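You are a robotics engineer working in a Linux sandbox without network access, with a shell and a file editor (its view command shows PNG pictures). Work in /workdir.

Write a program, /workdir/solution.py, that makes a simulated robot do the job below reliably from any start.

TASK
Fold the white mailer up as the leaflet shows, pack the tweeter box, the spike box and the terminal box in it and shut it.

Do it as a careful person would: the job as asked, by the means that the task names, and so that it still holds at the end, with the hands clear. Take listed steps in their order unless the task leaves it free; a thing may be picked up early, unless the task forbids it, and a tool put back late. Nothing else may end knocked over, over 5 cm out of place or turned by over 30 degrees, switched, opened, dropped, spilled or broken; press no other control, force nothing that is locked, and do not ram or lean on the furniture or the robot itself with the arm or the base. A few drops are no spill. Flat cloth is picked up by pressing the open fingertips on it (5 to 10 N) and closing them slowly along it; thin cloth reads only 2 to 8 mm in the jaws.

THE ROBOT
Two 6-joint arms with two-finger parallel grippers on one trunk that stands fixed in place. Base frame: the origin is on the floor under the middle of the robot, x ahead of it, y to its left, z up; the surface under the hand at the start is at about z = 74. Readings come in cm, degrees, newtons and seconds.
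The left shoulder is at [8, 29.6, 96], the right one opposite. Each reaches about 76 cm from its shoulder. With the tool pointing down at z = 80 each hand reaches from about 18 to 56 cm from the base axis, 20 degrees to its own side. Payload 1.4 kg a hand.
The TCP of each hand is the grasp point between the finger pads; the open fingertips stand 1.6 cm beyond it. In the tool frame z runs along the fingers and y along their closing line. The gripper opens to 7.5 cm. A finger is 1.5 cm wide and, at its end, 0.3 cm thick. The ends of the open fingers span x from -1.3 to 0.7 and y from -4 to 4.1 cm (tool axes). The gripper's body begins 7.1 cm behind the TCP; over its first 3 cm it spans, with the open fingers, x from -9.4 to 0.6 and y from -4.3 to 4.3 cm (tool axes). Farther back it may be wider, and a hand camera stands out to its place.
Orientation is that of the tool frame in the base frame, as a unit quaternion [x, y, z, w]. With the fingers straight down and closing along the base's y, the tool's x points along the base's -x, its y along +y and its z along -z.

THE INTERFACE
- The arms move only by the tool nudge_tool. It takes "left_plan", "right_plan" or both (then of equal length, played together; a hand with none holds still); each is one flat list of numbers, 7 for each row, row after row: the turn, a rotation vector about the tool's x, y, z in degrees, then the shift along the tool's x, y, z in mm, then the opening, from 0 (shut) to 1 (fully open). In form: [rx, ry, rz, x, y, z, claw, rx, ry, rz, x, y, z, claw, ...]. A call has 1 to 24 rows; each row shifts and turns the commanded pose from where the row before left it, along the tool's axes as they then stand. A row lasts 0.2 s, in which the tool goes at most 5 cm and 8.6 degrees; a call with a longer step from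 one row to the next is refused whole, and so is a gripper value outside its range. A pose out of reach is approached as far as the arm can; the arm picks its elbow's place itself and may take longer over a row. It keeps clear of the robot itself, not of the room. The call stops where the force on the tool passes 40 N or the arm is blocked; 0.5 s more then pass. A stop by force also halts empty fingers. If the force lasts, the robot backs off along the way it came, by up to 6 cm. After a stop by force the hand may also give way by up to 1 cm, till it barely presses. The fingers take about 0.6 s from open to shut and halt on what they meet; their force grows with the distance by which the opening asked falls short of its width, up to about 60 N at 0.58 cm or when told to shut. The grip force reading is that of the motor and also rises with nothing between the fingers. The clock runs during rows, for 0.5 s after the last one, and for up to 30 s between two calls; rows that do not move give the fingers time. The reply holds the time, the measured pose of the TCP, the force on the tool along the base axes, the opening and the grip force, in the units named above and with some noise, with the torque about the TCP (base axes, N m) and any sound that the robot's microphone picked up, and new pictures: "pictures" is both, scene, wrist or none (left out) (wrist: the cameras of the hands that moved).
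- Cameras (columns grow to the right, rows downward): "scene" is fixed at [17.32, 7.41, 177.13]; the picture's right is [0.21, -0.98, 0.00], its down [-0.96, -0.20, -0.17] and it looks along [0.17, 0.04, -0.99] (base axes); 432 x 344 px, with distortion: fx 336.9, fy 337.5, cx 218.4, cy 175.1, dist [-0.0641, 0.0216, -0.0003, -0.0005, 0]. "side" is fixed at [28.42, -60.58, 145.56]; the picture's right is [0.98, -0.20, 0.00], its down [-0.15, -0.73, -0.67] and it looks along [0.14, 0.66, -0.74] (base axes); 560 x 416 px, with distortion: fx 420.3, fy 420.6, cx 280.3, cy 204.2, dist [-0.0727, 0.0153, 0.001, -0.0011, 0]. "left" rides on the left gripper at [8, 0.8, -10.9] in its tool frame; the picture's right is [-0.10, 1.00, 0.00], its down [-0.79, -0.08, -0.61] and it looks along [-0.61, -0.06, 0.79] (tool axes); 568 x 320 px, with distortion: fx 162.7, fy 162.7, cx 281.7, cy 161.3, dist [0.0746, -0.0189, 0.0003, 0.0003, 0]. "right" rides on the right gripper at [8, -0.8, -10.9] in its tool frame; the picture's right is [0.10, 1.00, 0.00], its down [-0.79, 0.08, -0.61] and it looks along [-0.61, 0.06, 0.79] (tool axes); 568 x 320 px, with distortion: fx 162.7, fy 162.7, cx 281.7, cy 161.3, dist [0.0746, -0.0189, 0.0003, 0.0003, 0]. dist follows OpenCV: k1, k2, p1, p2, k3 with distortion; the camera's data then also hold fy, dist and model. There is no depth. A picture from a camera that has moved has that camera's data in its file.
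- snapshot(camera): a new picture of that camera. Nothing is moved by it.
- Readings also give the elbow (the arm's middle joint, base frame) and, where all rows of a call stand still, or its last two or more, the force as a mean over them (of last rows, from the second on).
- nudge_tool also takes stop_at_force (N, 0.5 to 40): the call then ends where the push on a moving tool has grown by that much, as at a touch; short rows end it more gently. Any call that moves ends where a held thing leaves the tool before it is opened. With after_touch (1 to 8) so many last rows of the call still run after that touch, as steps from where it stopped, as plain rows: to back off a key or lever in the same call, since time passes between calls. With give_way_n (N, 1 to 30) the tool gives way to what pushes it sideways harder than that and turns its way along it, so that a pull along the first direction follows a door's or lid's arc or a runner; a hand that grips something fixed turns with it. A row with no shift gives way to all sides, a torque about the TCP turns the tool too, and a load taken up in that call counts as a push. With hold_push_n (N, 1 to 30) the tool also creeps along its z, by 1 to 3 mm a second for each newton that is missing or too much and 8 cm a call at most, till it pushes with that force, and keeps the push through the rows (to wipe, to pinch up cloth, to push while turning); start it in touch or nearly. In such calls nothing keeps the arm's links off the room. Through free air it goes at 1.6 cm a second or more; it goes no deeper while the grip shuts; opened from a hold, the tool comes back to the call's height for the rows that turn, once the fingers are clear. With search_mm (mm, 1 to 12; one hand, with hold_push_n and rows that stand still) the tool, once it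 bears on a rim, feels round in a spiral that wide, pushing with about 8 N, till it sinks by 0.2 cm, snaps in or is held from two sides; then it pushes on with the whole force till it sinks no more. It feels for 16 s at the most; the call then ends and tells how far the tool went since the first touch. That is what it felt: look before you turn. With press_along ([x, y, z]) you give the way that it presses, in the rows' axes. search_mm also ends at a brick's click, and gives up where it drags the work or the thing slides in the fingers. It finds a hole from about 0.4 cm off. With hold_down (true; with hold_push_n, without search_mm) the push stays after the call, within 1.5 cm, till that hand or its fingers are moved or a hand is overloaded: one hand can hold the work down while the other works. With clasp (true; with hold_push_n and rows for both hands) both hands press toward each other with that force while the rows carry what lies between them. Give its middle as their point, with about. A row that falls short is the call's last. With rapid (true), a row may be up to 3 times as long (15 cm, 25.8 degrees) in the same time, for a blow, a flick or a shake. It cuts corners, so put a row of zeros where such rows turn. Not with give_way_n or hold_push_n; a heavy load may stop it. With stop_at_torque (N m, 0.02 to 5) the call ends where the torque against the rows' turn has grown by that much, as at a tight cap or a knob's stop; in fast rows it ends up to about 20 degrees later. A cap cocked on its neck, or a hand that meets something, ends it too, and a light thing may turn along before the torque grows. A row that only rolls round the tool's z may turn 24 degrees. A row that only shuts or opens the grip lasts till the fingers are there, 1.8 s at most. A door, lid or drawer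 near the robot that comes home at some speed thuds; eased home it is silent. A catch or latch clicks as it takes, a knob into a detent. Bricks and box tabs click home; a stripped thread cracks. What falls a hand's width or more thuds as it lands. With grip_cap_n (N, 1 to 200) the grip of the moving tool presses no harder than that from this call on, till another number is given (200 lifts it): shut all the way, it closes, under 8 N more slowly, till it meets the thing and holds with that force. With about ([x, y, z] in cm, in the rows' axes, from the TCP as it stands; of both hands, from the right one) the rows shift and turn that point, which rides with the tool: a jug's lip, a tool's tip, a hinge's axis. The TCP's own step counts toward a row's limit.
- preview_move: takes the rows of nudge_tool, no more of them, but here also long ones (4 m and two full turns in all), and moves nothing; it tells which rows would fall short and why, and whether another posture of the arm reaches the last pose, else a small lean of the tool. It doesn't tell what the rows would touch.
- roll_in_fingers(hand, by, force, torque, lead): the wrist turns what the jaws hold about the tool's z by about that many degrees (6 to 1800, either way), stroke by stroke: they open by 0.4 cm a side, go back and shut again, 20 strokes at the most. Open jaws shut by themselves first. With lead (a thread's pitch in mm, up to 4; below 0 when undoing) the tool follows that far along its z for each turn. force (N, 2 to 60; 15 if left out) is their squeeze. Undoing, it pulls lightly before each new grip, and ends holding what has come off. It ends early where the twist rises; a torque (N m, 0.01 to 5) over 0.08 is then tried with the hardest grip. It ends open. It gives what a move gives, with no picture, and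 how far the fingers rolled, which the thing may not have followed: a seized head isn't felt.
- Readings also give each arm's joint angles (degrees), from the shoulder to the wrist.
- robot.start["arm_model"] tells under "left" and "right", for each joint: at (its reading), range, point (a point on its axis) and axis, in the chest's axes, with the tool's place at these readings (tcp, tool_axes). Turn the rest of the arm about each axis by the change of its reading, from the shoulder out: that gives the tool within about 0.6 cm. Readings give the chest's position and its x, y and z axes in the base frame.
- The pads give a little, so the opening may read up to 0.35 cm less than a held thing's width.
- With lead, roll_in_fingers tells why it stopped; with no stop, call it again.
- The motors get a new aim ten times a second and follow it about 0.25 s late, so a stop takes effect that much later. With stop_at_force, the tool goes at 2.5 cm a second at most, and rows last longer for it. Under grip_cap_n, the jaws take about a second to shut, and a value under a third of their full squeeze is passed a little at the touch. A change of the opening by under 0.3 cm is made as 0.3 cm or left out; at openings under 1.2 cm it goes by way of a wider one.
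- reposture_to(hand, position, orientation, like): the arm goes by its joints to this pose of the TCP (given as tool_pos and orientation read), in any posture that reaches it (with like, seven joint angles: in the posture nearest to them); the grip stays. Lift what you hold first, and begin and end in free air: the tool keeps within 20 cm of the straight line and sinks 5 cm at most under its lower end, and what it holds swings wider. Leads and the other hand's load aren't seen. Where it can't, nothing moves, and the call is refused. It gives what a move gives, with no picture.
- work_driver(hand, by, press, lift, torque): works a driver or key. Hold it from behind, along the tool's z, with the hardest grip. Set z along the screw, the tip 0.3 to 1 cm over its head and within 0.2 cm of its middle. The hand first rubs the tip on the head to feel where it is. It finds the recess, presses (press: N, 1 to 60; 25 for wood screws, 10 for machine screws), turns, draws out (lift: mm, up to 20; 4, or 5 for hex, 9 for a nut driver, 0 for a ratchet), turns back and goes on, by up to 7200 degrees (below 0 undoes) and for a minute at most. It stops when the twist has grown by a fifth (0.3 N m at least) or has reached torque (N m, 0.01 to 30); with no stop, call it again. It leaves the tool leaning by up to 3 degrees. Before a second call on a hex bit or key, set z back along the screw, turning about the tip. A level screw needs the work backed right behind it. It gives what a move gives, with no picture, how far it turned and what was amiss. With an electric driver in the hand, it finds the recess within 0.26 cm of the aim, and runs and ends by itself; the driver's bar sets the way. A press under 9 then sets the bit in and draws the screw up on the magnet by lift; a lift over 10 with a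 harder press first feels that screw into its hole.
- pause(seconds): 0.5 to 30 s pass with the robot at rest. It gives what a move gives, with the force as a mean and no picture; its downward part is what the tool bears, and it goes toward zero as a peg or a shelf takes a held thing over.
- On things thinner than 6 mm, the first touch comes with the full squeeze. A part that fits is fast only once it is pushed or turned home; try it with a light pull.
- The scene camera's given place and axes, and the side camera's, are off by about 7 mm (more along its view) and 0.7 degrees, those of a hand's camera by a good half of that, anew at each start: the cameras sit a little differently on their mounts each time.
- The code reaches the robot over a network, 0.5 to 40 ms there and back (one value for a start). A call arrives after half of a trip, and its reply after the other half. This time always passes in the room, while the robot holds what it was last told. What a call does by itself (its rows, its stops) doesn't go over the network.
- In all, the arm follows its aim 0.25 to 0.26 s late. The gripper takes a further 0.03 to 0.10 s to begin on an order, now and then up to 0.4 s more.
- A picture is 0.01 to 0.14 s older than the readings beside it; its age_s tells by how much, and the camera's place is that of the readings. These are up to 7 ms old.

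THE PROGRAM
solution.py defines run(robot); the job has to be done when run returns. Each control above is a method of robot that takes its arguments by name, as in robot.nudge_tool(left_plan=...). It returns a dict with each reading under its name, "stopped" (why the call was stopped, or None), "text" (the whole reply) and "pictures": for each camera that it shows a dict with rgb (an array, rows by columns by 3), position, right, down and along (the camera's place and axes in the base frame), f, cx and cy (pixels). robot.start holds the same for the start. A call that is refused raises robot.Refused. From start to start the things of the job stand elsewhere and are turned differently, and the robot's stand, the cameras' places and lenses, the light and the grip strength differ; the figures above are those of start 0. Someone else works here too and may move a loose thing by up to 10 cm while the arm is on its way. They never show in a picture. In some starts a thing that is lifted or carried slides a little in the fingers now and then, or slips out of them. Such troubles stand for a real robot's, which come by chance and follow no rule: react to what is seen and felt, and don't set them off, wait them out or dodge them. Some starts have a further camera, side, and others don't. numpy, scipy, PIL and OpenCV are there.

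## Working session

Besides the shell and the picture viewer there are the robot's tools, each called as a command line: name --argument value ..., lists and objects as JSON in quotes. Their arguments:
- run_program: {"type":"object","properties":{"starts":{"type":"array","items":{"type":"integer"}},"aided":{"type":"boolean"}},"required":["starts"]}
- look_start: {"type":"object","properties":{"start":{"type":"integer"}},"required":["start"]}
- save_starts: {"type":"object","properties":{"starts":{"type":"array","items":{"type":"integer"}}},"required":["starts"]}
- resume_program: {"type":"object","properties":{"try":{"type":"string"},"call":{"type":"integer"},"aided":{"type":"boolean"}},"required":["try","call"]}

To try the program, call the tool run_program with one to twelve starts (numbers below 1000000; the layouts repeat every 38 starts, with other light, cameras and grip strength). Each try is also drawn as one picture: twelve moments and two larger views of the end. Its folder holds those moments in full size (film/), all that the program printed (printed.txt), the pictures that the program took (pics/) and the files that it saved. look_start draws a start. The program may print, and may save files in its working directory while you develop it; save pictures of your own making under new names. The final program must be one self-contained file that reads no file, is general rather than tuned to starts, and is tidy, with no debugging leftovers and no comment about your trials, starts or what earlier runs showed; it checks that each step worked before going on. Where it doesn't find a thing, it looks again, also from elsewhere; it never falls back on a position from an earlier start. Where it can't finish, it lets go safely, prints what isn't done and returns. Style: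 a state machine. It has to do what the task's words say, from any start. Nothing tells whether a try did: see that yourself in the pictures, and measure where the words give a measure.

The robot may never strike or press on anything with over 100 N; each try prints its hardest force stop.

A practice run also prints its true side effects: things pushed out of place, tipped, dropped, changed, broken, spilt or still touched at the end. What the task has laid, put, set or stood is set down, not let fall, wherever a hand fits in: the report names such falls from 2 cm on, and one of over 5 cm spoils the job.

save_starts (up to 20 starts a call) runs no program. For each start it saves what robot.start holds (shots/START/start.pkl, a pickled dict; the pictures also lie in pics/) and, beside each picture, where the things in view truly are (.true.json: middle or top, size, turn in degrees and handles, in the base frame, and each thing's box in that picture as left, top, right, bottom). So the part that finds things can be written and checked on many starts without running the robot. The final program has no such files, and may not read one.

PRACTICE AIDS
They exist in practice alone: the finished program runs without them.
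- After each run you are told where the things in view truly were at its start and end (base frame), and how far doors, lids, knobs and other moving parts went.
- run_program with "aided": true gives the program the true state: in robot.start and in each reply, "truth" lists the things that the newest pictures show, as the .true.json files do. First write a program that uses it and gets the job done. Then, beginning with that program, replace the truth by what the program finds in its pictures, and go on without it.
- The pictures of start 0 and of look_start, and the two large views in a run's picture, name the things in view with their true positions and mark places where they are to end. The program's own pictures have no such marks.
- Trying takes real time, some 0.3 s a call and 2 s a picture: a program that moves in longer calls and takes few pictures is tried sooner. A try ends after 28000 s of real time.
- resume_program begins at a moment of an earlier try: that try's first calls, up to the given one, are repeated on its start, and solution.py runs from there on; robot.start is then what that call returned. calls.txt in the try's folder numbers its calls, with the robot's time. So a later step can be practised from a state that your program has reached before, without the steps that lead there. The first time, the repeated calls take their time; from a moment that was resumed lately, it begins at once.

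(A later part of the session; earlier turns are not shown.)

```bash
cd /workdir; ls; ls src exp tmp runs | head -120; cat src/kin.py src/rig.py src/mailer.py
```

```text
__pycache__
exp
mk.sh
mock.py
mont.py
mx.sh
pics
runs
shots
solution.py
src
start0
tl.py
tmp
exp:
base.py
base2.py
dev.py
drag.py
e1.py
e10.py
e2.py
e3.py
e4.py
e5.py
e6.py
e7.py
e8.py
e9.py
f1.py
f2.py
f3.py
f4.py
f5.py
f6.py
f7.py
f8.py
k1.py
lib.py
p1.py

runs:
003_start0
004_start28
005_start28
006_start28
007_start28
008_start28
009_start28
010_start28
011_start28
012_start28
013_start28
014_start28
015_start28
016_start28
017_start28
018_start28
019_start28
020_start28
021_start28
022_start28
023_start28
024_start28
025_start28
026_start28
027_start28
028_start28
029_start28
030_start28
031_start28
032_start28
033_start28
034_start28
035_start28
036_start28
037_start28
038_start28
039_start28
040_start28

src:
calib.py
kin.py
mailer.py
rig.py

tmp:
a.png
avg.py
b.png
cal.py
cal2.py
cal28.pkl
cal3.py
cal4.py
ck_A.pkl
ck_H.pkl
grip.py
kfit.py
lg.py
log.pkl
m0.png
m12.png
m24.png
m36.png
mock
probe.py
rect.py
ref.npy
x28.pkl
import math
import numpy as np
import cv2
from scipy.optimize import least_squares
from scipy.spatial.transform import Rotation as Rot

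X, Y, Z = np.eye(3)
HANDS = ("left", "right")


def unit(v):
    v = np.asarray(v, float)
    return v / np.linalg.norm(v)


def turn(axis, degrees):
    """Rotation matrix about an axis."""
    return cv2.Rodrigues(unit(axis) * math.radians(degrees))[0]


def rotvec(R):
    return Rot.from_matrix(R).as_rotvec()


def frame(R=None, p=None):
    T = np.eye(4)
    if R is not None:
        T[:3, :3] = R
    if p is not None:
        T[:3, 3] = p
    return T


def inverse(T):
    return frame(T[:3, :3].T, -T[:3, :3].T @ T[:3, 3])


def apply(T, points):
    return np.asarray(points, float) @ T[:3, :3].T + T[:3, 3]


def hinge(point, axis, degrees):
    R = turn(axis, degrees)
    return frame(R, np.asarray(point, float) - R @ np.asarray(point, float))


def twist(x, about=(0, 0, 0)):
    """Small rigid motion: rotation vector x[:3] (radians) about a point, then shift x[3:]."""
    R = cv2.Rodrigues(np.array(x[:3], float))[0]
    return frame(R, np.asarray(about, float) - R @ np.asarray(about, float) + x[3:6])


def blend(A, B, s):
    R = A[:3, :3] @ cv2.Rodrigues(rotvec(A[:3, :3].T @ B[:3, :3]) * s)[0]
    return frame(R, A[:3, 3] + s * (B[:3, 3] - A[:3, 3]))


def gap(A, B):
    """Distance (cm) and angle (degrees) between two poses."""
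    cos = (np.trace(A[:3, :3].T @ B[:3, :3]) - 1) / 2
    return np.linalg.norm(A[:3, 3] - B[:3, 3]), math.degrees(math.acos(max(-1.0, min(1.0, cos))))


def wrap(degrees):
    return (degrees + 180.0) % 360.0 - 180.0


class Kinematics:
    """Forward and inverse kinematics of one arm, from the model that the robot gives."""
    USED = [0, 1, 3, 4, 5, 6]
    HAND = 13
    STIFFNESS = np.array([75.0, 75.0, 75.0, 11.0, 11.0, 11.0])

    def __init__(self, model, chest):
        self.at = np.array(model["at"], float)[self.USED]
        self.range = np.array(model["range"], float)[self.USED]
        self.points = apply(chest, np.array(model["point"])[self.USED])
        self.axes = np.array([unit(a) for a in np.array(model["axis"])[self.USED] @ chest[:3, :3].T])
        tool = Rot.from_matrix(np.array(model["tool_axes"]).T).as_matrix()
        self.tool = chest @ frame(tool, model["tcp"])
        p, a = self.points, self.axes
        wrist = p[5] + a[5] * ((p[4] - p[5]) @ a[5])
        self.wrist_in_tool = apply(inverse(self.tool), wrist)
        out = np.cross(a[1], Z)
        self.heading = math.degrees(math.atan2(out[1], out[0]))
        self.shoulder_out = (p[1] - p[0]) @ out
        self.lengths, self.slopes = [], []
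        for v in (p[2] - p[1], p[3] - p[2], wrist - p[3]):
            self.lengths.append(math.hypot(v @ out, v[2]))
            self.slopes.append(math.degrees(math.atan2(v[2], v @ out)))
        self.swing_sign = 1.0 if a[4] @ out > 0 else -1.0

    def links(self, q):
        """The motion of each link away from the model's own posture."""
        T, out = np.eye(4), []
        for point, axis, change in zip(self.points, self.axes, q - self.at):
            T = T @ hinge(point, axis, change)
            out.append(T)
        return out

    def forward(self, q):
        return self.links(q)[-1] @ self.tool

    def loaded(self, T, force, point):
        """The command under which the soft joints let the tool rest at T while it pushes at a point with a force."""
        q = self.solve(T)[0]
        L = self.links(q)
        torque = [np.cross(link[:3, :3] @ axis, point - apply(link, at)) @ force / 100
                  for link, axis, at in zip(L, self.axes, self.points)]
        return self.forward(q + np.degrees(torque / self.STIFFNESS)) @ inverse(L[-1] @ self.tool) @ T

    def spheres(self, T):
        """Centres and radii of spheres that roughly fill the hand (the first HAND of them) and the arm."""
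        L, p = self.links(self.solve(T)[0]), self.points
        wrist, swing = apply(T, self.wrist_in_tool), apply(L[3], p[4])
        shoulder, elbow, pitch = apply(L[0], p[1]), apply(L[1], p[2]), apply(L[2], p[3])
        parts = [(apply(T, [[0, 0, 0.6], [-1.2, 0, -1.6], [4, 0, -11.8]]), 1.0),
                 (apply(T, [[-2.4, 0, -4], [8.3, 0, -11.3]]), 2.4),
                 (apply(T, [[x, y, -7.2] for x in (-7.2, -4.4, -1.6) for y in (-2.2, 2.2)]), 2.3),
                 (apply(T, [[-4.4, 0, -10.5], [-4.4, 0, -13.5]]), 3.0),
                 (np.linspace(wrist, wrist + 1.45 * (swing - wrist), 3), 4.3), (np.linspace(pitch, swing, 3), 4.5),
                 (np.linspace(elbow, pitch, 8), 3.3), (np.linspace(shoulder, elbow, 7), 4.7)]
        return np.vstack([c for c, _ in parts]), np.concatenate([[r] * len(c) for c, r in parts])

    def solve(self, T):
        """Joint angles for a tool pose and their least margin to a limit (degrees; below 0 out of reach)."""
        wrist = apply(T, self.wrist_in_tool)
        d = wrist - self.points[0]
        heading = math.atan2(d[1], d[0])
        out = np.array([math.cos(heading), math.sin(heading), 0.0])
        side = np.array([-out[1], out[0], 0.0])
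        z = T[:3, 2]
        slope = math.atan2(z[2], z @ out)
        if slope > math.pi / 2:
            slope -= 2 * math.pi
        a, b, c = self.lengths
        r = d @ out - self.shoulder_out - c * math.cos(slope)
        h = wrist[2] - self.points[1][2] - c * math.sin(slope)
        reach = math.hypot(r, h)
        short = max(reach - (a + b), 0.0)
        reach = min(max(reach, 3.0), a + b)
        base = math.atan2(h, r)
        upper = base + math.acos(min(1.0, (a * a + reach * reach - b * b) / (2 * a * reach)))
        fore = base - math.acos(min(1.0, (b * b + reach * reach - a * a) / (2 * b * reach)))
        d1, d2, d3 = (s0 - math.degrees(s) for s0, s in zip(self.slopes, (upper, fore, slope)))
        q = self.at.copy()
        q[0] += wrap(math.degrees(heading) - self.heading) * self.axes[0][2]
        q[1:4] += d1, d2 - d1, d3 - d2
        q[4] = 90.0 + self.swing_sign * math.degrees(math.asin(max(-1.0, min(1.0, z @ side))))
        swing_axis = np.cross(out * math.cos(slope) + Z * math.sin(slope), side)
        q[5] = math.degrees(math.atan2(-swing_axis @ T[:3, 1], -swing_axis @ T[:3, 0])) * self.swing_sign
        margin = min((q - self.range[:, 0]).min(), (self.range[:, 1] - q).min())
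        return q, margin - 5 * short


JAWS = 7.5
TIP = 1.6


class Trouble(Exception):
    """A step that did not work."""


def aimed(z, x):
    """Tool orientation with the fingers along z and the camera's side toward x."""
    z = unit(z)
    x = unit(np.asarray(x, float) - z * (z @ np.asarray(x, float)))
    return np.column_stack([x, np.cross(z, x), z])


def tip_at(point, R, corner=(0.0, 0.0)):
    """Tool pose that puts a point of the fingers' end (x, y in the tool) at a place."""
    return frame(R, np.asarray(point, float) - R @ [corner[0], corner[1], TIP])


def standing(point, R):
    """Tool pose in which the shut fingers stand on a level surface at a place."""
    return tip_at(point, R, (0.6 if R[2, 0] < -0.02 else -0.8 if R[2, 0] > 0.02 else 0.0,
                             -0.3 * np.clip(R[2, 1] / 0.02, -1, 1)))


def shifted(T, x=0.0, y=0.0, z=0.0):
    return frame(T[:3, :3], T[:3, 3] + [x, y, z])


def leaning(toward, degrees):
    """Direction of fingers that point down and, by so many degrees, toward a level direction."""
    return unit(toward) * math.sin(math.radians(degrees)) - Z * math.cos(math.radians(degrees))


class Arm:
    def __init__(self, name, start, chest):
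        self.name = name
        self.kin = Kinematics(start["arm_model"][name], chest)
        self.errors = ArmErrors(self.kin)
        self.note(start)
        self.aim = self.reading
        self.claw = min(1.0, self.opening / JAWS)

    def note(self, reply):
        if self.name + "_tool_pos" in reply:
            self.reading = frame(Rot.from_quat(reply[self.name + "_orientation"]).as_matrix(), reply[self.name + "_tool_pos"])
            self.force = np.array(reply[self.name + "_force"], float)
            self.opening = reply[self.name + "_opening"]

    def margin(self, T):
        return self.kin.solve(T)[1]

    def body_clearance(self, T):
        """How far hand and wrist keep from the robot's plate and from the arm's own foot."""
        centres, radii = (a[:self.kin.HAND + 6] for a in self.kin.spheres(T))
        foot = self.kin.points[0]
        plate = np.maximum(centres[:, 0] - foot[0] - 10.0, centres[:, 2] - foot[2] + 5.0)
        return (np.minimum(plate, np.linalg.norm((centres - foot)[:, :2], axis=1) - 7.0) - radii).min()

    def outward(self, point):
        """The level direction from the arm's foot to a place."""
        return unit((np.asarray(point, float) - self.kin.points[0]) * [1, 1, 0])


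class Rig:
    """Moves the arms. Poses are true ones, given in the frame `self.work`; a number in a way sets the opening (cm)."""
    ROWS = 24

    def __init__(self, robot):
        self.robot = robot
        chest = frame(np.array(robot.start["chest axes"], float).T, robot.start["chest position"])
        self.arms = {hand: Arm(hand, robot.start, chest) for hand in HANDS}
        self.work = np.eye(4)

    def call(self, control, **arguments):
        reply = getattr(self.robot, control)(**arguments)
        for arm in self.arms.values():
            arm.note(reply)
        return reply

    def pose(self, hand):
        arm = self.arms[hand]
        return inverse(self.work) @ arm.errors.true(arm.reading)

    def aim(self, hand):
        arm = self.arms[hand]
        return inverse(self.work) @ arm.errors.true(arm.aim)

    def tip(self, hand):
        return apply(self.pose(hand), [0, 0, TIP])

    def force(self, hand):
        return self.work[:3, :3].T @ self.arms[hand].force

    def as_read(self, hand, T):
        return self.arms[hand].errors.read(self.work @ T)

    def pushing(self, hand, T, force, corner=(0.0, 0.0)):
        """The aim that makes the fingers' end push with a force (N) while the tool stays at T."""
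        T = self.work @ T
        aim = self.arms[hand].kin.loaded(T, self.work[:3, :3] @ force, apply(T, [*corner, TIP]))
        return inverse(self.work) @ aim

    def arms_gap(self, left, right):
        (a, ra), (b, rb) = (self.arms[hand].kin.spheres(self.work @ T) for hand, T in zip(HANDS, (left, right)))
        return (np.linalg.norm(a[:, None] - b, axis=2) - ra[:, None] - rb).min()

    def rows(self, hand, way, step, swing):
        """Cuts a way into rows of aim and claw. A pair of pose and opening changes both together."""
        arm = self.arms[hand]
        T, claw, out = arm.aim, arm.claw, []
        for item in way if isinstance(way, list) else [way]:
            goal, opening = item if isinstance(item, tuple) else (item, None) if np.ndim(item) else (None, item)
            T1 = T if goal is None else self.as_read(hand, goal)
            claw1 = claw if opening is None else min(1.0, max(0.0, opening / JAWS))
            distance, angle = gap(T, T1)
            n = max(1, math.ceil(distance / step), math.ceil(angle / swing))
            out += [(blend(T, T1, k / n), claw + (claw1 - claw) * k / n) for k in range(1, n + 1)]
            T, claw = T1, claw1
        return out

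    def play(self, plans, **options):
        """Sends rows; the reply of the last call comes back."""
        count = max(len(plan) for plan in plans.values())
        for first in range(0, count, self.ROWS):
            arguments = dict(options)
            for hand, plan in plans.items():
                arm, numbers = self.arms[hand], []
                for k in range(first, min(count, first + self.ROWS)):
                    T, arm.claw = plan[min(k, len(plan) - 1)]
                    D = inverse(arm.aim) @ T
                    numbers += [*np.degrees(rotvec(D[:3, :3])), *(10 * D[:3, 3]), arm.claw]
                    arm.aim = T
                arguments[hand + "_plan"] = [float(v) for v in numbers]
            reply = self.call("nudge_tool", **arguments)
            for hand, arm in self.arms.items():
                if reply["stopped"] or f"{hand} hand out of reach" in reply["text"]:
                    arm.aim = arm.reading
            if reply["stopped"]:
                break
        return reply

    def move(self, ways, step=3.0, swing=7.0, **options):
        return self.play({hand: self.rows(hand, way, step, swing) for hand, way in ways.items()}, **options)

    def swing_rows(self, hand, goals, opening):
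        """Rows through free air that go evenly in the joints from pose to pose."""
        arm = self.arms[hand]
        T, fine = arm.aim, []
        for goal in goals:
            T1 = self.as_read(hand, goal)
            q0, q1 = arm.kin.solve(T)[0], arm.kin.solve(T1)[0]
            rest0, rest1 = inverse(arm.kin.forward(q0)) @ T, inverse(arm.kin.forward(q1)) @ T1
            n = max(2, math.ceil(np.abs(q1 - q0).max() / 1.5))
            for k in range(1, n + 1):
                P = arm.kin.forward(q0 + (q1 - q0) * k / n) @ blend(rest0, rest1, k / n)
                P[2, 3] = max(P[2, 3], T[2, 3] + (T1[2, 3] - T[2, 3]) * k / n - 0.5)
                fine.append(P)
            T = T1
        poses, last = [], arm.aim
        for P, following in zip(fine, fine[1:]):
            distance, angle = gap(last, following)
            if distance > 4.2 or angle > 8.4:
                poses.append(P)
                last = P
        claw = arm.claw if opening is None else min(1.0, opening / JAWS)
        return [(P, claw) for P in poses + [T]]

    def travel(self, goals, opening=None):
        """Takes the hands through free air by way of the given poses."""
        for hand in goals:
            arm = self.arms[hand]
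            if gap(arm.aim, arm.reading)[0] > 1.2:
                arm.aim = frame(arm.aim[:3, :3], arm.reading[:3, 3])
        reply = self.play({hand: self.swing_rows(hand, way if isinstance(way, list) else [way], opening)
                           for hand, way in goals.items()})
        if reply["stopped"]:
            raise Trouble("an arm met something on its way")
        return reply

    def settle(self, hand, T, tries=2, within=0.1, axes=(1, 1, 1)):
        """Makes up for what the soft arm falls short of a place."""
        for _ in range(tries):
            miss = (T[:3, 3] - self.pose(hand)[:3, 3]) * axes
            if np.linalg.norm(miss) < within:
                break
            self.move({hand: shifted(self.aim(hand), *miss)})

    def touch(self, hand, depth, force=4.0):
        """Lowers a hand till it meets something; tells whether it did."""
        reply = self.move({hand: shifted(self.aim(hand), z=-depth)}, step=0.2, stop_at_force=force)
        return bool(reply["stopped"])

    def hold_down(self, hand, force):
        down = self.pose(hand)[:3, :3].T @ -Z
        arm = self.arms[hand]
        self.play({hand: [(arm.aim, arm.claw)] * 8}, hold_push_n=force, hold_down=True, press_along=[float(v) for v in down])


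CARD = 0.3
SIDES = {"left": -1, "right": 1}


def blank_panels():
    """The flat blank, in cm about the middle of its base, y toward the lid: parent, hinge point, way out, outline."""
    def across(half, y0, y1):
        return [(-half, y0), (half, y0), (half, y1), (-half, y1)]

    tuck = [(8.7, 24.66), (8.7, 29.0), (8.45, 30.05), (7.5, 31.03), (6.4, 31.3)]
    panels = {
        "base": (None, None, None, across(10.33, -5.9, 5.9)),
        "front": ("base", (0, -5.9), -Y, across(9.99, -13.15, -5.9)),
        "back": ("base", (0, 5.9), Y, across(9.99, 5.9, 13.22)),
        "lid": ("back", (0, 13.22), Y, across(9.22, 13.22, 24.66)),
        "tuck": ("lid", (0, 24.66), Y, tuck + [(-x, y) for x, y in tuck[::-1]]),
    }
    ear = [(9.99, 6.15), (15.35, 6.15), (15.35, 11.35), (12.8, 12.8), (9.99, 12.95)]
    right = {
        "front ear": ("front", (9.99, -9.6), [(x, -y) for x, y in ear[::-1]]),
        "back ear": ("back", (9.99, 9.6), ear),
        "outer": ("base", (10.33, 0), [(10.33, -6.02), (17.63, -6.02), (17.63, 6.02), (10.33, 6.02)]),
        "top": ("outer", (17.63, 0), [(17.63, -6.02), (18.31, -5.6), (18.31, 5.6), (17.63, 6.02)]),
        "inner": ("top", (18.31, 0), [(18.31, -5.6), (25.3, -5.3), (25.3, 5.3), (18.31, 5.6)]),
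        "wing": ("lid", (9.22, 18.8), [(9.22, 13.5), (10.9, 13.96), (12.2, 14.6), (13.55, 15.8), (15.5, 18.3),
                                      (15.5, 21.7), (9.22, 23.95)]),
    }
    for side, s in SIDES.items():
        for name, (parent, (px, py), outline) in right.items():
            parent = f"{side} {parent}" if parent in right else parent
            panels[f"{side} {name}"] = (parent, (s * px, py), s * X, [(s * x, y) for x, y in outline[::s]])
    return panels


PANELS = blank_panels()
OUTLINES = {name: np.array([(x, y, CARD / 2) for x, y in panel[3]]) for name, panel in PANELS.items()}
CORNERS = np.vstack(list(OUTLINES.values()))


def panel_frames(folds):
    """For fold angles (degrees, 0 flat), the motion that takes each panel from the flat blank to its place."""
    frames = {}
    for name, (parent, point, out, _) in PANELS.items():
        if parent is None:
            frames[name] = np.eye(4)
        elif folds.get(name):
            frames[name] = frames[parent] @ hinge((*point, CARD / 2), np.cross(out, Z), folds[name])
        else:
            frames[name] = frames[parent]
    return frames


def depth_inside(outline, points):
    """How far points lie inside a convex outline (below 0 outside)."""
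    a = outline[:, :2]
    edge = np.roll(a, -1, 0) - a
    inward = np.c_[-edge[:, 1], edge[:, 0]] / np.linalg.norm(edge, axis=1)[:, None]
    return (np.asarray(points)[..., :2] @ inward.T - (a * inward).sum(1)).min(-1)
```

```bash
cd /workdir; cat exp/dev.py exp/lib.py exp/f7.py exp/f8.py mx.sh; cat mont.py tmp/lg.py
```

```text
import pickle, os, sys, re, json
np.set_printoptions(precision=2, suppress=True, linewidth=170)
SHORT = lambda n: n[13:].replace(' wall top', ' top').replace('lid wing', 'wing').replace(' wall', '').replace(' flap', '')
class DevRig(Rig):
    n = 0; truth = (); t = 0
    def call(s, control, **a):
        r = Rig.call(s, control, **a); s.n += 1; s.t = r.get('time_s', s.t)
        if r.get('truth'): s.truth = r['truth']
        if not MOCK and 'left_torque' in r:
            with open('log.pkl', 'ab') as f: pickle.dump(dict(n=s.n, work=s.work, claws={h: A.claw for h, A in s.arms.items()}, control=control, opts={k: v for k, v in a.items() if not k.endswith('_plan')}, stopped=r['stopped'], **{h: (A.aim, A.reading, A.force, np.array(r[h + '_torque']), h + '_plan' in a) for h, A in s.arms.items()}), f)
        for l in r['text'].split('\n'):
            if not re.match(r'(time_s|chest|(left|right)(_| joints allow))', l) and 'as much as was asked' not in l and control == 'nudge_tool': print('  >>%d' % s.n, l[:200])
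        return r
    def play(s, plans, **o):
        for h, p in plans.items():
            m = min((s.arms[h].margin(T), k) for k, (T, g) in enumerate(p))
            if m[0] < 0: print('  !! margin', h, m, s.arms[h].kin.solve(p[m[1]][0])[0]); assert m[0] > -3
        if MOCK:
            n = max(len(p) for p in plans.values()); W = inverse(s.work)
            P = {h: [plans[h][min(k, len(plans[h]) - 1)][0] if h in plans else s.arms[h].aim for k in range(n)] for h in HANDS}
            m = min(s.arms_gap(W @ a, W @ b) for a, b in zip(P['left'], P['right']))
            if m < 1.5: print('  !! arms gap %.1f' % m, 'call', s.n + 1)
            for h in plans:
                m = min(s.arms[h].body_clearance(T) for T in P[h])
                if m < .5: print('  !! body %.1f' % m, h, 'call', s.n + 1)
        return Rig.play(s, plans, **o)
    def __getstate__(s): return {k: v for k, v in s.__dict__.items() if k != 'robot'}
    def show(s, tag, h): print(' ', tag, h[0], 'tip', s.tip(h), 'aim', apply(s.aim(h), [0, 0, TIP]), 'F', s.force(h).round(1), 'g', s.arms[h].opening)
    def see(s, tag='', cam='scene', relocate=False):
        r = s.call('snapshot', camera=cam); T = {SHORT(t['name']): t for t in s.truth if t['name'].startswith('white mailer')}
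        s.folds = {n: t['now'] for n, t in T.items() if 'now' in t}
        M = truth_pose(T); D = inverse(s.work) @ M
        print('#%d t=%.0f %s' % (s.n, s.t, tag), {n.replace('left ', 'L').replace('right ', 'R'): a for n, a in sorted(s.folds.items()) if abs(a) > .9}, 'd', D[:2, 3].round(1), '%.0f' % math.degrees(math.atan2(D[1, 0], D[0, 0])), 'tilt %s' % T['']['tilt'] if T[''].get('tilt') else '')
        if relocate and not (MOCK and s.n > 1): s.work = M
        return s.folds
def truth_pose(T):
    A = [(0, 0)]; B = [T['']['centre'][:2]]
    for n in ('front', 'back', 'left outer', 'right outer'):
        if n in T: A.append(PANELS[n][1]); B.append(T[n]['pivot'][:2])
    A = np.array(A, float); B = np.array(B); a = A - A.mean(0); c = B - B.mean(0)
    th = np.degrees(np.arctan2((a[:, 0] * c[:, 1] - a[:, 1] * c[:, 0]).sum(), (a * c).sum())) if len(A) > 2 else T['']['yaw']
    R = turn(Z, th); return frame(R, np.r_[B.mean(0) - R[:2, :2] @ A.mean(0), 74])
def dev_rig(robot, st=28, name=None):
    if name:
        g = DevRig.__new__(DevRig); d = pickle.load(open(f'/workdir/tmp/ck_{name}.pkl', 'rb')); arms = d.pop('arms'); g.__dict__.update(d)
        s0 = pickle.load(open(f'/workdir/shots/{st}/start.pkl', 'rb')); g.robot = robot; g.arms = {}
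        for h in HANDS:
            g.arms[h] = Arm(h, s0, frame(None, [0, 0, 96])); x, rest = arms[h]; g.arms[h].errors.x = x; g.arms[h].__dict__.update(rest)
            if MOCK: robot.T[h] = g.arms[h].aim.copy(); robot.r.pop(h + '_tool_pos', 0)
        return g
    g = DevRig(robot)
    for h, x in pickle.load(open(f'/workdir/tmp/x{st}.pkl', 'rb')).items(): g.arms[h].errors.x = x
    return g
def checkpoint(g, name):
    d = g.__getstate__(); d['arms'] = {h: (a.errors.x, {k: v for k, v in a.__dict__.items() if k not in ('kin', 'errors')}) for h, a in g.arms.items()}
    pickle.dump(d, open(f'ck_{name}.pkl', 'wb')); print('CHECKPOINT', name, 'call', g.n)
def cs(a): return math.cos(math.radians(a)), math.sin(math.radians(a))
MOCK = 'mock' in sys.argv[0]
def resume_rig(robot, run, n, st=28):
    import glob
    g = dev_rig(robot, st, 'A'); f = open(glob.glob(f'/workdir/runs/{run}*/log.pkl')[0], 'rb')
    while True:
        try: e = pickle.load(f)
        except EOFError: break
        if e['n'] > n: break
        d = e
    g.n = n; g.work = d.get('work', g.work)
    for h, A in g.arms.items():
        A.aim, A.reading, A.force = d[h][:3]
        if d['stopped']: A.aim = A.reading
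        if not MOCK: A.note(robot.start)
        A.claw = d['claws'][h] if 'claws' in d else min(1, A.opening / JAWS)
        if MOCK: robot.T[h] = A.aim.copy()
    return g
def outward(g, hand, point): return g.work[:3, :3].T @ g.arms[hand].outward(apply(g.work, [point[0], point[1], 0]))
def hold(g, hand, point, force=22, R=None, side=(0, 0, 0)):
    out = outward(g, hand, point)
    T = standing([*point, CARD], aimed(leaning(out, 11), -out) if R is None else R)
    g.travel({hand: shifted(T, z=4)}, 0)
    g.move({hand: shifted(T, z=.8)}, step=1.5); g.settle(hand, shifted(T, z=.8), 1, .3)
    miss = g.aim(hand)[:3, 3] - g.pose(hand)[:3, 3]
    g.move({hand: [shifted(T, *miss * [1, 1, 0]), shifted(g.pushing(hand, T, -Z * force + side), *miss * [1, 1, 0])]}, step=.6); g.show('hold', hand)
def lift_off(g, hand, dz=6):
    P = g.pose(hand); g.move({hand: [P, shifted(P, z=dz)]}, step=2)
class Crease:
    def __init__(s, point, out, length): s.point = np.array([*point, CARD / 2]); s.out = np.array(out, float); s.length = length
    def along(s, a): return s.out * cs(a)[0] + Z * cs(a)[1]
    def ahead(s, a): return -s.out * cs(a)[1] + Z * cs(a)[0]
    def at(s, a, r, off=0): return s.point + s.along(a) * r + s.ahead(a) * off
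def angle_of(c, p):
    v = p - c.point; return math.degrees(math.atan2(v[2], v @ c.out)), math.hypot(v[2], v @ c.out)
def pry(g, hand, c, x, press, lift, top, tilt=13, give=0, w=7.5, da=5, debug=False):
    R = lambda a: aimed(leaning(-c.out, tilt - give * a), x); corner = (0, np.sign(R(0)[:, 1] @ c.out) * w / 2)
    P = lambda a, more=0: tip_at(c.at(a, c.length + more, -.1), R(a), corner)
    g.travel({hand: shifted(P(0, 1.2), z=4)}, w)
    g.move({hand: shifted(P(0, 1.2), z=1)}, step=1.5); g.settle(hand, shifted(P(0, 1.2), z=1), 1, .2)
    miss = g.aim(hand)[:3, 3] - g.pose(hand)[:3, 3]; miss[2] = min(0, miss[2])
    g.move({hand: [shifted(P(0, 1.2), *miss - Z * .5), shifted(g.pushing(hand, P(0, -.5), -c.out * max(press, 7) - Z * 2, corner), *miss)]}, step=.5)
    off = apply(g.pose(hand), [*corner, TIP]) - c.at(0, c.length, -.1)
    if MOCK: off *= 0
    print('  in', off, g.force(hand))
    way = [shifted(g.pushing(hand, P(a), -c.along(a) * press + c.ahead(a) * (min(1.2, a - 2) + lift * min(1, a / 16)), corner), *off) for a in np.arange(0, top + 1, da)]
    for W in way if debug else [way]:
        g.move({hand: W}, step=.7)
        a, r = angle_of(c, apply(g.pose(hand), [*corner, TIP]) - off)
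        if debug: g.see('angle %.1f r %.2f %s' % (a, r, g.force(hand)), cam=hand)
    print('  pried %.1f r %.2f' % (a, r), g.force(hand))
    return off[2], a
def front(g):
    h = 'right'
    g.travel({h: standing([-3, -15, 6], aimed(-Z, -X))}, 0)
    hold(g, 'left', (-3, 3.5), 27, aimed(leaning(-Y + .2 * X, 28), -X), side=-Y * 5)
    c = Crease((-3, -5.9), -Y, 7.25)
    dz, a = pry(g, h, c, -X, 13, 3.2, 45)
    tilt = lambda a: np.interp(a, [0, 90, 150], [52, 55, 35])
    P = lambda a, r=5.2: shifted(tip_at(c.at(a, r, -.3), aimed(leaning(Y, tilt(a)), -X)), z=dz)
    W = lambda a: g.pushing(h, P(a), c.ahead(a) * np.interp(a, [130, 150], [3.5, 14]))
    here = g.pose(h)
    g.move({h: [here, shifted(here, *c.along(a) * 1.5), (P(8, 9), 0), P(9, 5.5)]}, step=1.2)
    g.move({h: [W(a) for a in range(20, 151, 10)]}, step=1.2); g.call('pause', seconds=4); g.see('over %.0f r %.1f %s' % (*angle_of(c, g.tip(h) - Z * dz), g.force(h)), cam=h)
    g.move({h: [P(a) for a in range(140, 59, -20)] + [P(60, 9)]}, step=2); g.see('front', cam=h)
def run(robot):
    g = dev_rig(robot, name='A')
    front(g)
    lift_off(g, 'left', 4); g.travel({'left': standing([-3, 28, 10], aimed(-Z, -X)), 'right': standing([-3, -9, 11], aimed(leaning(Y, 15), -X))})
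    hold(g, 'right', (-3, -.5), 18, aimed(leaning(Y, 15), -X))
    g.see(relocate=not MOCK)
    c = Crease((-3, 5.9), Y, 25.4)
    dz, a = pry(g, 'left', c, -X, 5, .9, 40, give=.5, debug=True)
def run(robot):
    g = resume_rig(robot, '039', 40)
    hold(g, 'right', (-3, 0), 27, aimed(leaning(Y, 15), -X), side=Y * 4)
    g.see(relocate=not MOCK)
    c = Crease((-3, 12.6), Y, 18.7)
    dz, a = pry(g, 'left', c, -X, 10, 1.1, 40, give=.5, debug=True)
    h = 'left'; here = g.pose(h)
    g.move({h: [here, shifted(here, *c.along(a) * 2.5)]}, step=1.2); g.see('rel', cam=h)
#!/bin/bash
cd /workdir; ./mk.sh src/kin.py src/calib.py src/mailer.py src/rig.py exp/dev.py $(for f in ${1//,/ }; do echo exp/$f.py; done); python3 mock.py ${2:-28} 2>&1 | grep -a '!!\|Error\|line \|mock done\|spots'
"""mont.py RUN cam x0,y0,x1,y1|all scale cols [first:last]"""
import sys,glob,cv2,numpy as np,os
d=sorted(glob.glob(f'/workdir/runs/{sys.argv[1]}*'))[-1] if sys.argv[1]!='L' else sorted(glob.glob('/workdir/runs/*'))[-1]
fs=sorted(f for c in sys.argv[2].split(',') for f in (glob.glob(f'{d}/pics/*_{c}.png') if c!='film' else glob.glob(f'{d}/film/*.png')))
if len(sys.argv)>6:
    a=sys.argv[6]; fs=eval(f'fs[{a}]') if ':' in a else [fs[int(k)] for k in a.split(',')]
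sc=float(sys.argv[4]);cols=int(sys.argv[5]);ims=[]
for f in fs:
    im=cv2.imread(f)
    if 'left.' in f or 'right.' in f: im=im[::-1,::-1]
    if sys.argv[3]!='all': x0,y0,x1,y1=map(int,sys.argv[3].split(',')); im=im[y0:y1,x0:x1]
    im=cv2.resize(im,None,fx=sc,fy=sc,interpolation=cv2.INTER_CUBIC); cv2.putText(im,os.path.basename(f)[:-4],(3,14),0,.45,(0,0,255),1); ims.append(im)
H=max(i.shape[0] for i in ims);W=max(i.shape[1] for i in ims)
ims=[np.pad(i,((0,H-i.shape[0]),(0,W-i.shape[1]),(0,0))) for i in ims]
while len(ims)%cols: ims.append(ims[0]*0)
o=np.vstack([np.hstack(ims[k:k+cols]) for k in range(0,len(ims),cols)]); cv2.imwrite('/workdir/tmp/a.png',o); print(d,len(fs),o.shape)
import pickle,numpy as np,sys,glob
sys.path.insert(0,'/workdir'); import solution as S, tl
np.set_printoptions(precision=2,suppress=True,linewidth=200)
f=open(glob.glob(f'/workdir/runs/{sys.argv[1]}*/log.pkl')[0],'rb'); a,b=int(sys.argv[2]),int(sys.argv[3]); hs=sys.argv[4:] or S.HANDS
st=tl.start(28); A={h:S.Arm(h,st,S.frame(None,[0,0,96])) for h in S.HANDS}
for h,x in pickle.load(open('/workdir/tmp/x28.pkl','rb')).items(): A[h].errors.x=x
while True:
    try: d=pickle.load(f)
    except EOFError: break
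    W=S.inverse(d['work']); t=lambda h,k: S.apply(W@A[h].errors.true(d[h][k]),[0,0,1.6])
    if a<=d['n']<=b: print(d['n'],*[f"{h[0]}{'*' if d[h][4] else ' '} {t(h,1)} aim {t(h,0)} F {(W[:3,:3]@d[h][2]).round(1)}" for h in hs])
```

```bash
cd /workdir; cat src/calib.py; cat mock.py; ls runs/040_start28 runs/040_start28/film; tail -25 runs/040_start28/printed.txt; cat exp/drag.py exp/f1.py
```

```text
class ArmErrors:
    """Where the tool truly is for given motor readings: joint offsets, mount, sag and play, learnt from pictures."""
    MASSES = (1.47, 0.98, 0.47, 0.37, 0.7)
    OFFSET, SHIFT, TILT, SAG, PLAY = slice(0, 6), slice(6, 9), slice(9, 11), slice(11, 15), slice(15, 17)
    CAMERA = slice(17, 23)
    MEAN = np.array([0.0] * 11 + [0.04, 0.12, 0.35, 0.5] + [0.12, 0.15] + [0.0] * 6)
    SPREAD = np.array([2.0] * 6 + [1.2] * 3 + [0.7] * 2 + [0.04, 0.06, 0.25, 0.4] + [0.1] * 2 + [0.3] * 3 + [0.3] * 3)

    def __init__(self, kin):
        self.kin = kin
        self.x = self.MEAN.copy()
        self.views = []

    def load(self, q):
        """Gravity's torque on the four lifting joints, about its usual value (N m)."""
        kin, L = self.kin, self.kin.links(q)
        p = kin.points
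        centres = np.array([apply(L[1], (p[1] + p[2]) / 2), apply(L[2], (p[2] + p[3]) / 2), apply(L[3], p[4]),
                            apply(L[4], p[5]), apply(L[5] @ kin.tool, [-4.4, 0, -9])])
        out = np.zeros(4)
        for j in range(1, 5):
            lever = np.array(self.MASSES[j - 1:]) @ (centres[j - 1:] - apply(L[j], p[j]))
            axis = L[j][:3, :3] @ kin.axes[j]
            out[j - 1] = 0.0981 * (lever[0] * axis[1] - lever[1] * axis[0])
        return out - [9.0, 4.8, 0.0, 0.0]

    def predict(self, x, q, load):
        q = q + x[self.OFFSET]
        q[1:5] += x[self.SAG] * load
        q[3:5] += x[self.PLAY] * np.tanh(load[2:] / 0.1)
        mount = twist(np.r_[np.radians(x[self.TILT]), 0, x[self.SHIFT]], self.kin.points[0])
        return mount @ self.kin.forward(q)

    def true(self, read):
        """The true tool pose for a pose as read."""
        q = self.kin.solve(read)[0]
        return self.predict(self.x, q, self.load(q)) @ inverse(self.kin.forward(q)) @ read

    def read(self, true):
        """The reading at which the tool truly has this pose."""
        read = true
        for _ in range(3):
            read = read @ inverse(self.true(read)) @ true
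        return read

    def mounted(self, x, camera_in_tool):
        c = x[self.CAMERA]
        return camera_in_tool @ twist(np.r_[np.radians(c[:3]), c[3:]])

    def camera(self, read, camera_as_read):
        return self.true(read) @ self.mounted(self.x, inverse(read) @ camera_as_read)

    def add_view(self, read, camera_as_read, camera_true):
        q = self.kin.solve(read)[0]
        self.views.append((q, self.load(q), inverse(self.kin.forward(q)) @ read,
                           inverse(read) @ camera_as_read, camera_true))

    def misfit(self, x):
        out = []
        for q, load, rest, camera_in_tool, seen in self.views:
            tool = self.predict(x, q, load) @ rest
            D = inverse(tool) @ seen @ inverse(self.mounted(x, camera_in_tool))
            out.append(np.r_[D[:3, 3] / 0.07, np.degrees(cv2.Rodrigues(D[:3, :3])[0].ravel()) / 0.15])
        return np.array(out)

    def fit(self):
        self.x = least_squares(lambda x: np.r_[self.misfit(x).ravel(), (x - self.MEAN) / self.SPREAD],
                               self.x, loss="soft_l1", f_scale=2.0, max_nfev=12).x
"""offline kinematic stand-in for the robot: python3 mock.py START [log.pkl]"""
import sys, pickle, os, numpy as np
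from scipy.spatial.transform import Rotation as Rot
sys.path.insert(0,'/workdir'); import solution as S, tl
class Mock:
    class Refused(Exception): pass
    def __init__(s, st):
        s.st=st; s.start=tl.start(st); s.r={k:v for k,v in s.start.items() if k not in('arm_model',)}; s.r['text']=''
        s.T={h:S.frame(Rot.from_quat(s.r[h+'_orientation']).as_matrix(),s.r[h+'_tool_pos']) for h in S.HANDS}
        s.r['truth']=list(tl.truth(st).values()); s.calls=0
    def nudge_tool(s, left_plan=None, right_plan=None, **o):
        s.r['stopped']=None; s.calls+=1
        for h,p in zip(S.HANDS,(left_plan,right_plan)):
            if p is None: continue
            p=np.reshape(p,(-1,7)); assert len(p)<=24
            if 'stop_at_force' in o: p=p[:max(1,len(p)//2)]; s.r['stopped']='the force on the tool changed by as much as was asked'
            for row in p:
                assert np.linalg.norm(row[:3])<=8.6 and np.linalg.norm(row[3:6])<=50, row
                s.T[h]=s.T[h]@S.frame(Rot.from_rotvec(np.radians(row[:3])).as_matrix(),row[3:6]/10); s.r[h+'_opening']=7.5*row[6]
            s.r[h+'_tool_pos']=list(s.T[h][:3,3]); s.r[h+'_orientation']=list(Rot.from_matrix(s.T[h][:3,:3]).as_quat())
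        s.r['time_s']+=.5+.2*len(p if p is not None else np.reshape(left_plan,(-1,7)))
        return dict(s.r)
    def snapshot(s,camera): return dict(s.r)
    def pause(s,seconds): return dict(s.r)
os.makedirs('/workdir/tmp/mock',exist_ok=True); os.chdir('/workdir/tmp/mock'); m=Mock(int(sys.argv[1])); S.run(m); print('mock done',m.calls,'calls',m.r['time_s'])
runs/040_start28:
calls.txt
film
film.png
log.pkl
pics
printed.txt
solution.py

runs/040_start28/film:
00_35s.png
01_41s.png
02_46s.png
03_54s.png
04_62s.png
05_70s.png
06_83s.png
07_83s.png
08_90s.png
09_95s.png
10_102s.png
11_102s.png
  hold r tip [-3.46 -0.32  0.28] aim [-6.15 -3.63 -5.07] F [ 1.4 -4.  24.5] g 0.0
#45 t=83  {'front': 81.2} d [-0.  0.] -0 
  in [-0.05 -0.63 -0.07] [ 1.17 10.93  3.1 ]
#51 t=91 angle -0.2 r 18.67 [ 0.07 11.1   3.  ] {'front': 81.2} d [0. 0.] 0 
#53 t=92 angle 4.1 r 18.70 [ 0.09 10.   -1.5 ] {'back': 1.4, 'front': 81.2, 'lid': 2.4} d [0. 0.] 0 
#55 t=93 angle 9.2 r 18.73 [ 0.4   9.51 -0.2 ] {'back': 2.5, 'front': 81.2, 'lid': 5.4, 'tuck': 2.2} d [0. 0.] 0 
#57 t=94 angle 14.2 r 18.74 [-0.63 10.99  1.2 ] {'back': 3.4, 'front': 81.2, 'lid': 8.5, 'tuck': 4.7} d [0. 0.] 0 
#59 t=95 angle 19.4 r 18.75 [-0.71 10.29  1.3 ] {'back': 4.3, 'front': 81.2, 'lid': 11.7, 'tuck': 7.4} d [-0. -0.] 0 
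#61 t=97 angle 24.1 r 18.75 [-0.92 10.58  2.4 ] {'back': 4.9, 'front': 81.2, 'lid': 14.9, 'tuck': 9.8} d [-0. -0.] 0 
#63 t=98 angle 28.9 r 18.68 [0.1 9.6 3.3] {'back': 3.5, 'front': 81.2, 'lid': 21.8, 'tuck': 10.4} d [-0. -0.] 0 
#65 t=99 angle 34.7 r 18.45 [-1.68  8.47  3.8 ] {'front': 81.2, 'lid': 32.7, 'tuck': 10.4} d [-0. -0.] 0 
#67 t=100 angle 40.2 r 18.40 [-0.27  8.3   4.5 ] {'front': 81.2, 'lid': 38.4, 'tuck': 10.4} d [-0. -0.] 0 
  pried 40.2 r 18.40 [-0.27  8.3   4.5 ]
#69 t=102 rel {'front': 81.2, 'lid': 10.1} d [-0. -0.] 0 
def level_pose(x, y, yaw): return frame(turn(Z, yaw), [x, y, 74.0])
def yaw_of(T): return math.degrees(math.atan2(T[1, 0], T[0, 0]))
def pressing(g, hand, point, lean=15):
    out = unit(g.arms[hand].outward(point) + [0, SIDES[hand], 0]); return standing(point, aimed(leaning(out, lean), -out))
def drag(g, M, goal, edge=22.3):
    spots = np.array([(x, y, CARD) for x in np.arange(-24, 25, 1.0) for y in np.arange(-12, 31, 1.0)])
    depth = np.array([depth_inside(o, spots) for o in OUTLINES.values()]); size = np.array([np.linalg.norm(o - o.mean(0), axis=1).mean() for o in OUTLINES.values()])[depth.argmax(0)]
    spots, size = spots[depth.max(0) > 1.6], size[depth.max(0) > 1.6]
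    path = [blend(M, goal, s) for s in np.linspace(0, 1, 5)]
    P = np.array([apply(T, spots) for T in path])
    good = {}
    for h in HANDS:
        r = np.linalg.norm((P - g.arms[h].kin.points[0])[..., :2], axis=2)
        good[h] = np.minimum(np.minimum(52 - r.max(0), r.min(0) - 24), 2 * (P[..., 0].min(0) - max(edge + 1, 26)))
    sep = (P[:, :, None, 1] - P[:, None, :, 1]).min(0)
    score = np.minimum(np.minimum(np.minimum(good['left'][:, None], good['right'][None, :]), sep - 14), 2) - 5 * (size[:, None] + size) / (np.linalg.norm(spots[:, None] - spots, axis=2) + 1)
    i, j = np.unravel_index(score.argmax(), score.shape); print('spots', spots[i], spots[j], score.max())
    g.work = np.eye(4); K = dict(zip(HANDS, (i, j)))
    W = {h: shifted(pressing(g, h, P[2, k]), *(P[0, k] - P[2, k])) for h, k in K.items()}
    g.travel({h: shifted(W[h], z=4) for h in HANDS}, 0)
    g.move({h: shifted(W[h], z=-.3) for h in HANDS}, step=1.0)
    for h in HANDS: g.show('down', h)
    n = int(max(np.linalg.norm(P[-1, k] - P[0, k]) for k in K.values()) / 1.2) + 2
    Ts = [M] * 4 + [blend(M, goal, s) for s in np.linspace(0, 1.0, min(n, 20))]
    push = dict(hold_push_n=4, press_along=[float(v) for v in W['left'][:3, :3].T @ -Z])
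    g.move({h: [shifted(W[h], *(apply(T, spots[k]) - P[0, k] - [0, 0, .3])) for T in Ts] for h, k in K.items()}, **push)
    for _ in range(2):
        miss = {h: (P[-1, k] - g.tip(h)) * [1, 1, 0] for h, k in K.items()}
        for h in HANDS: g.show('end', h); print('   miss', miss[h])
        if max(np.linalg.norm(m) for m in miss.values()) < 1: break
        g.move({h: shifted(g.aim(h), *miss[h]) for h in HANDS}, step=1, **push)
    g.move({h: shifted(g.aim(h), *((g.tip(h) - apply(g.aim(h), [0, 0, TIP])) * [1, 1, 0] + [0, 0, 7])) for h in HANDS}, step=2)
    for h in HANDS: g.show('up', h)
def run(robot):
    g = dev_rig(robot); g.see(relocate=True); M = g.work
    for k, goal in enumerate([level_pose(35, 0, -45), level_pose(36, -3, 0), level_pose(36, -3, 0)]):
        drag(g, M, goal); g.work = goal; g.see(relocate=True); M = goal if MOCK else g.work
        if abs(yaw_of(M)) < 5: break
    checkpoint(g, 'A')
```

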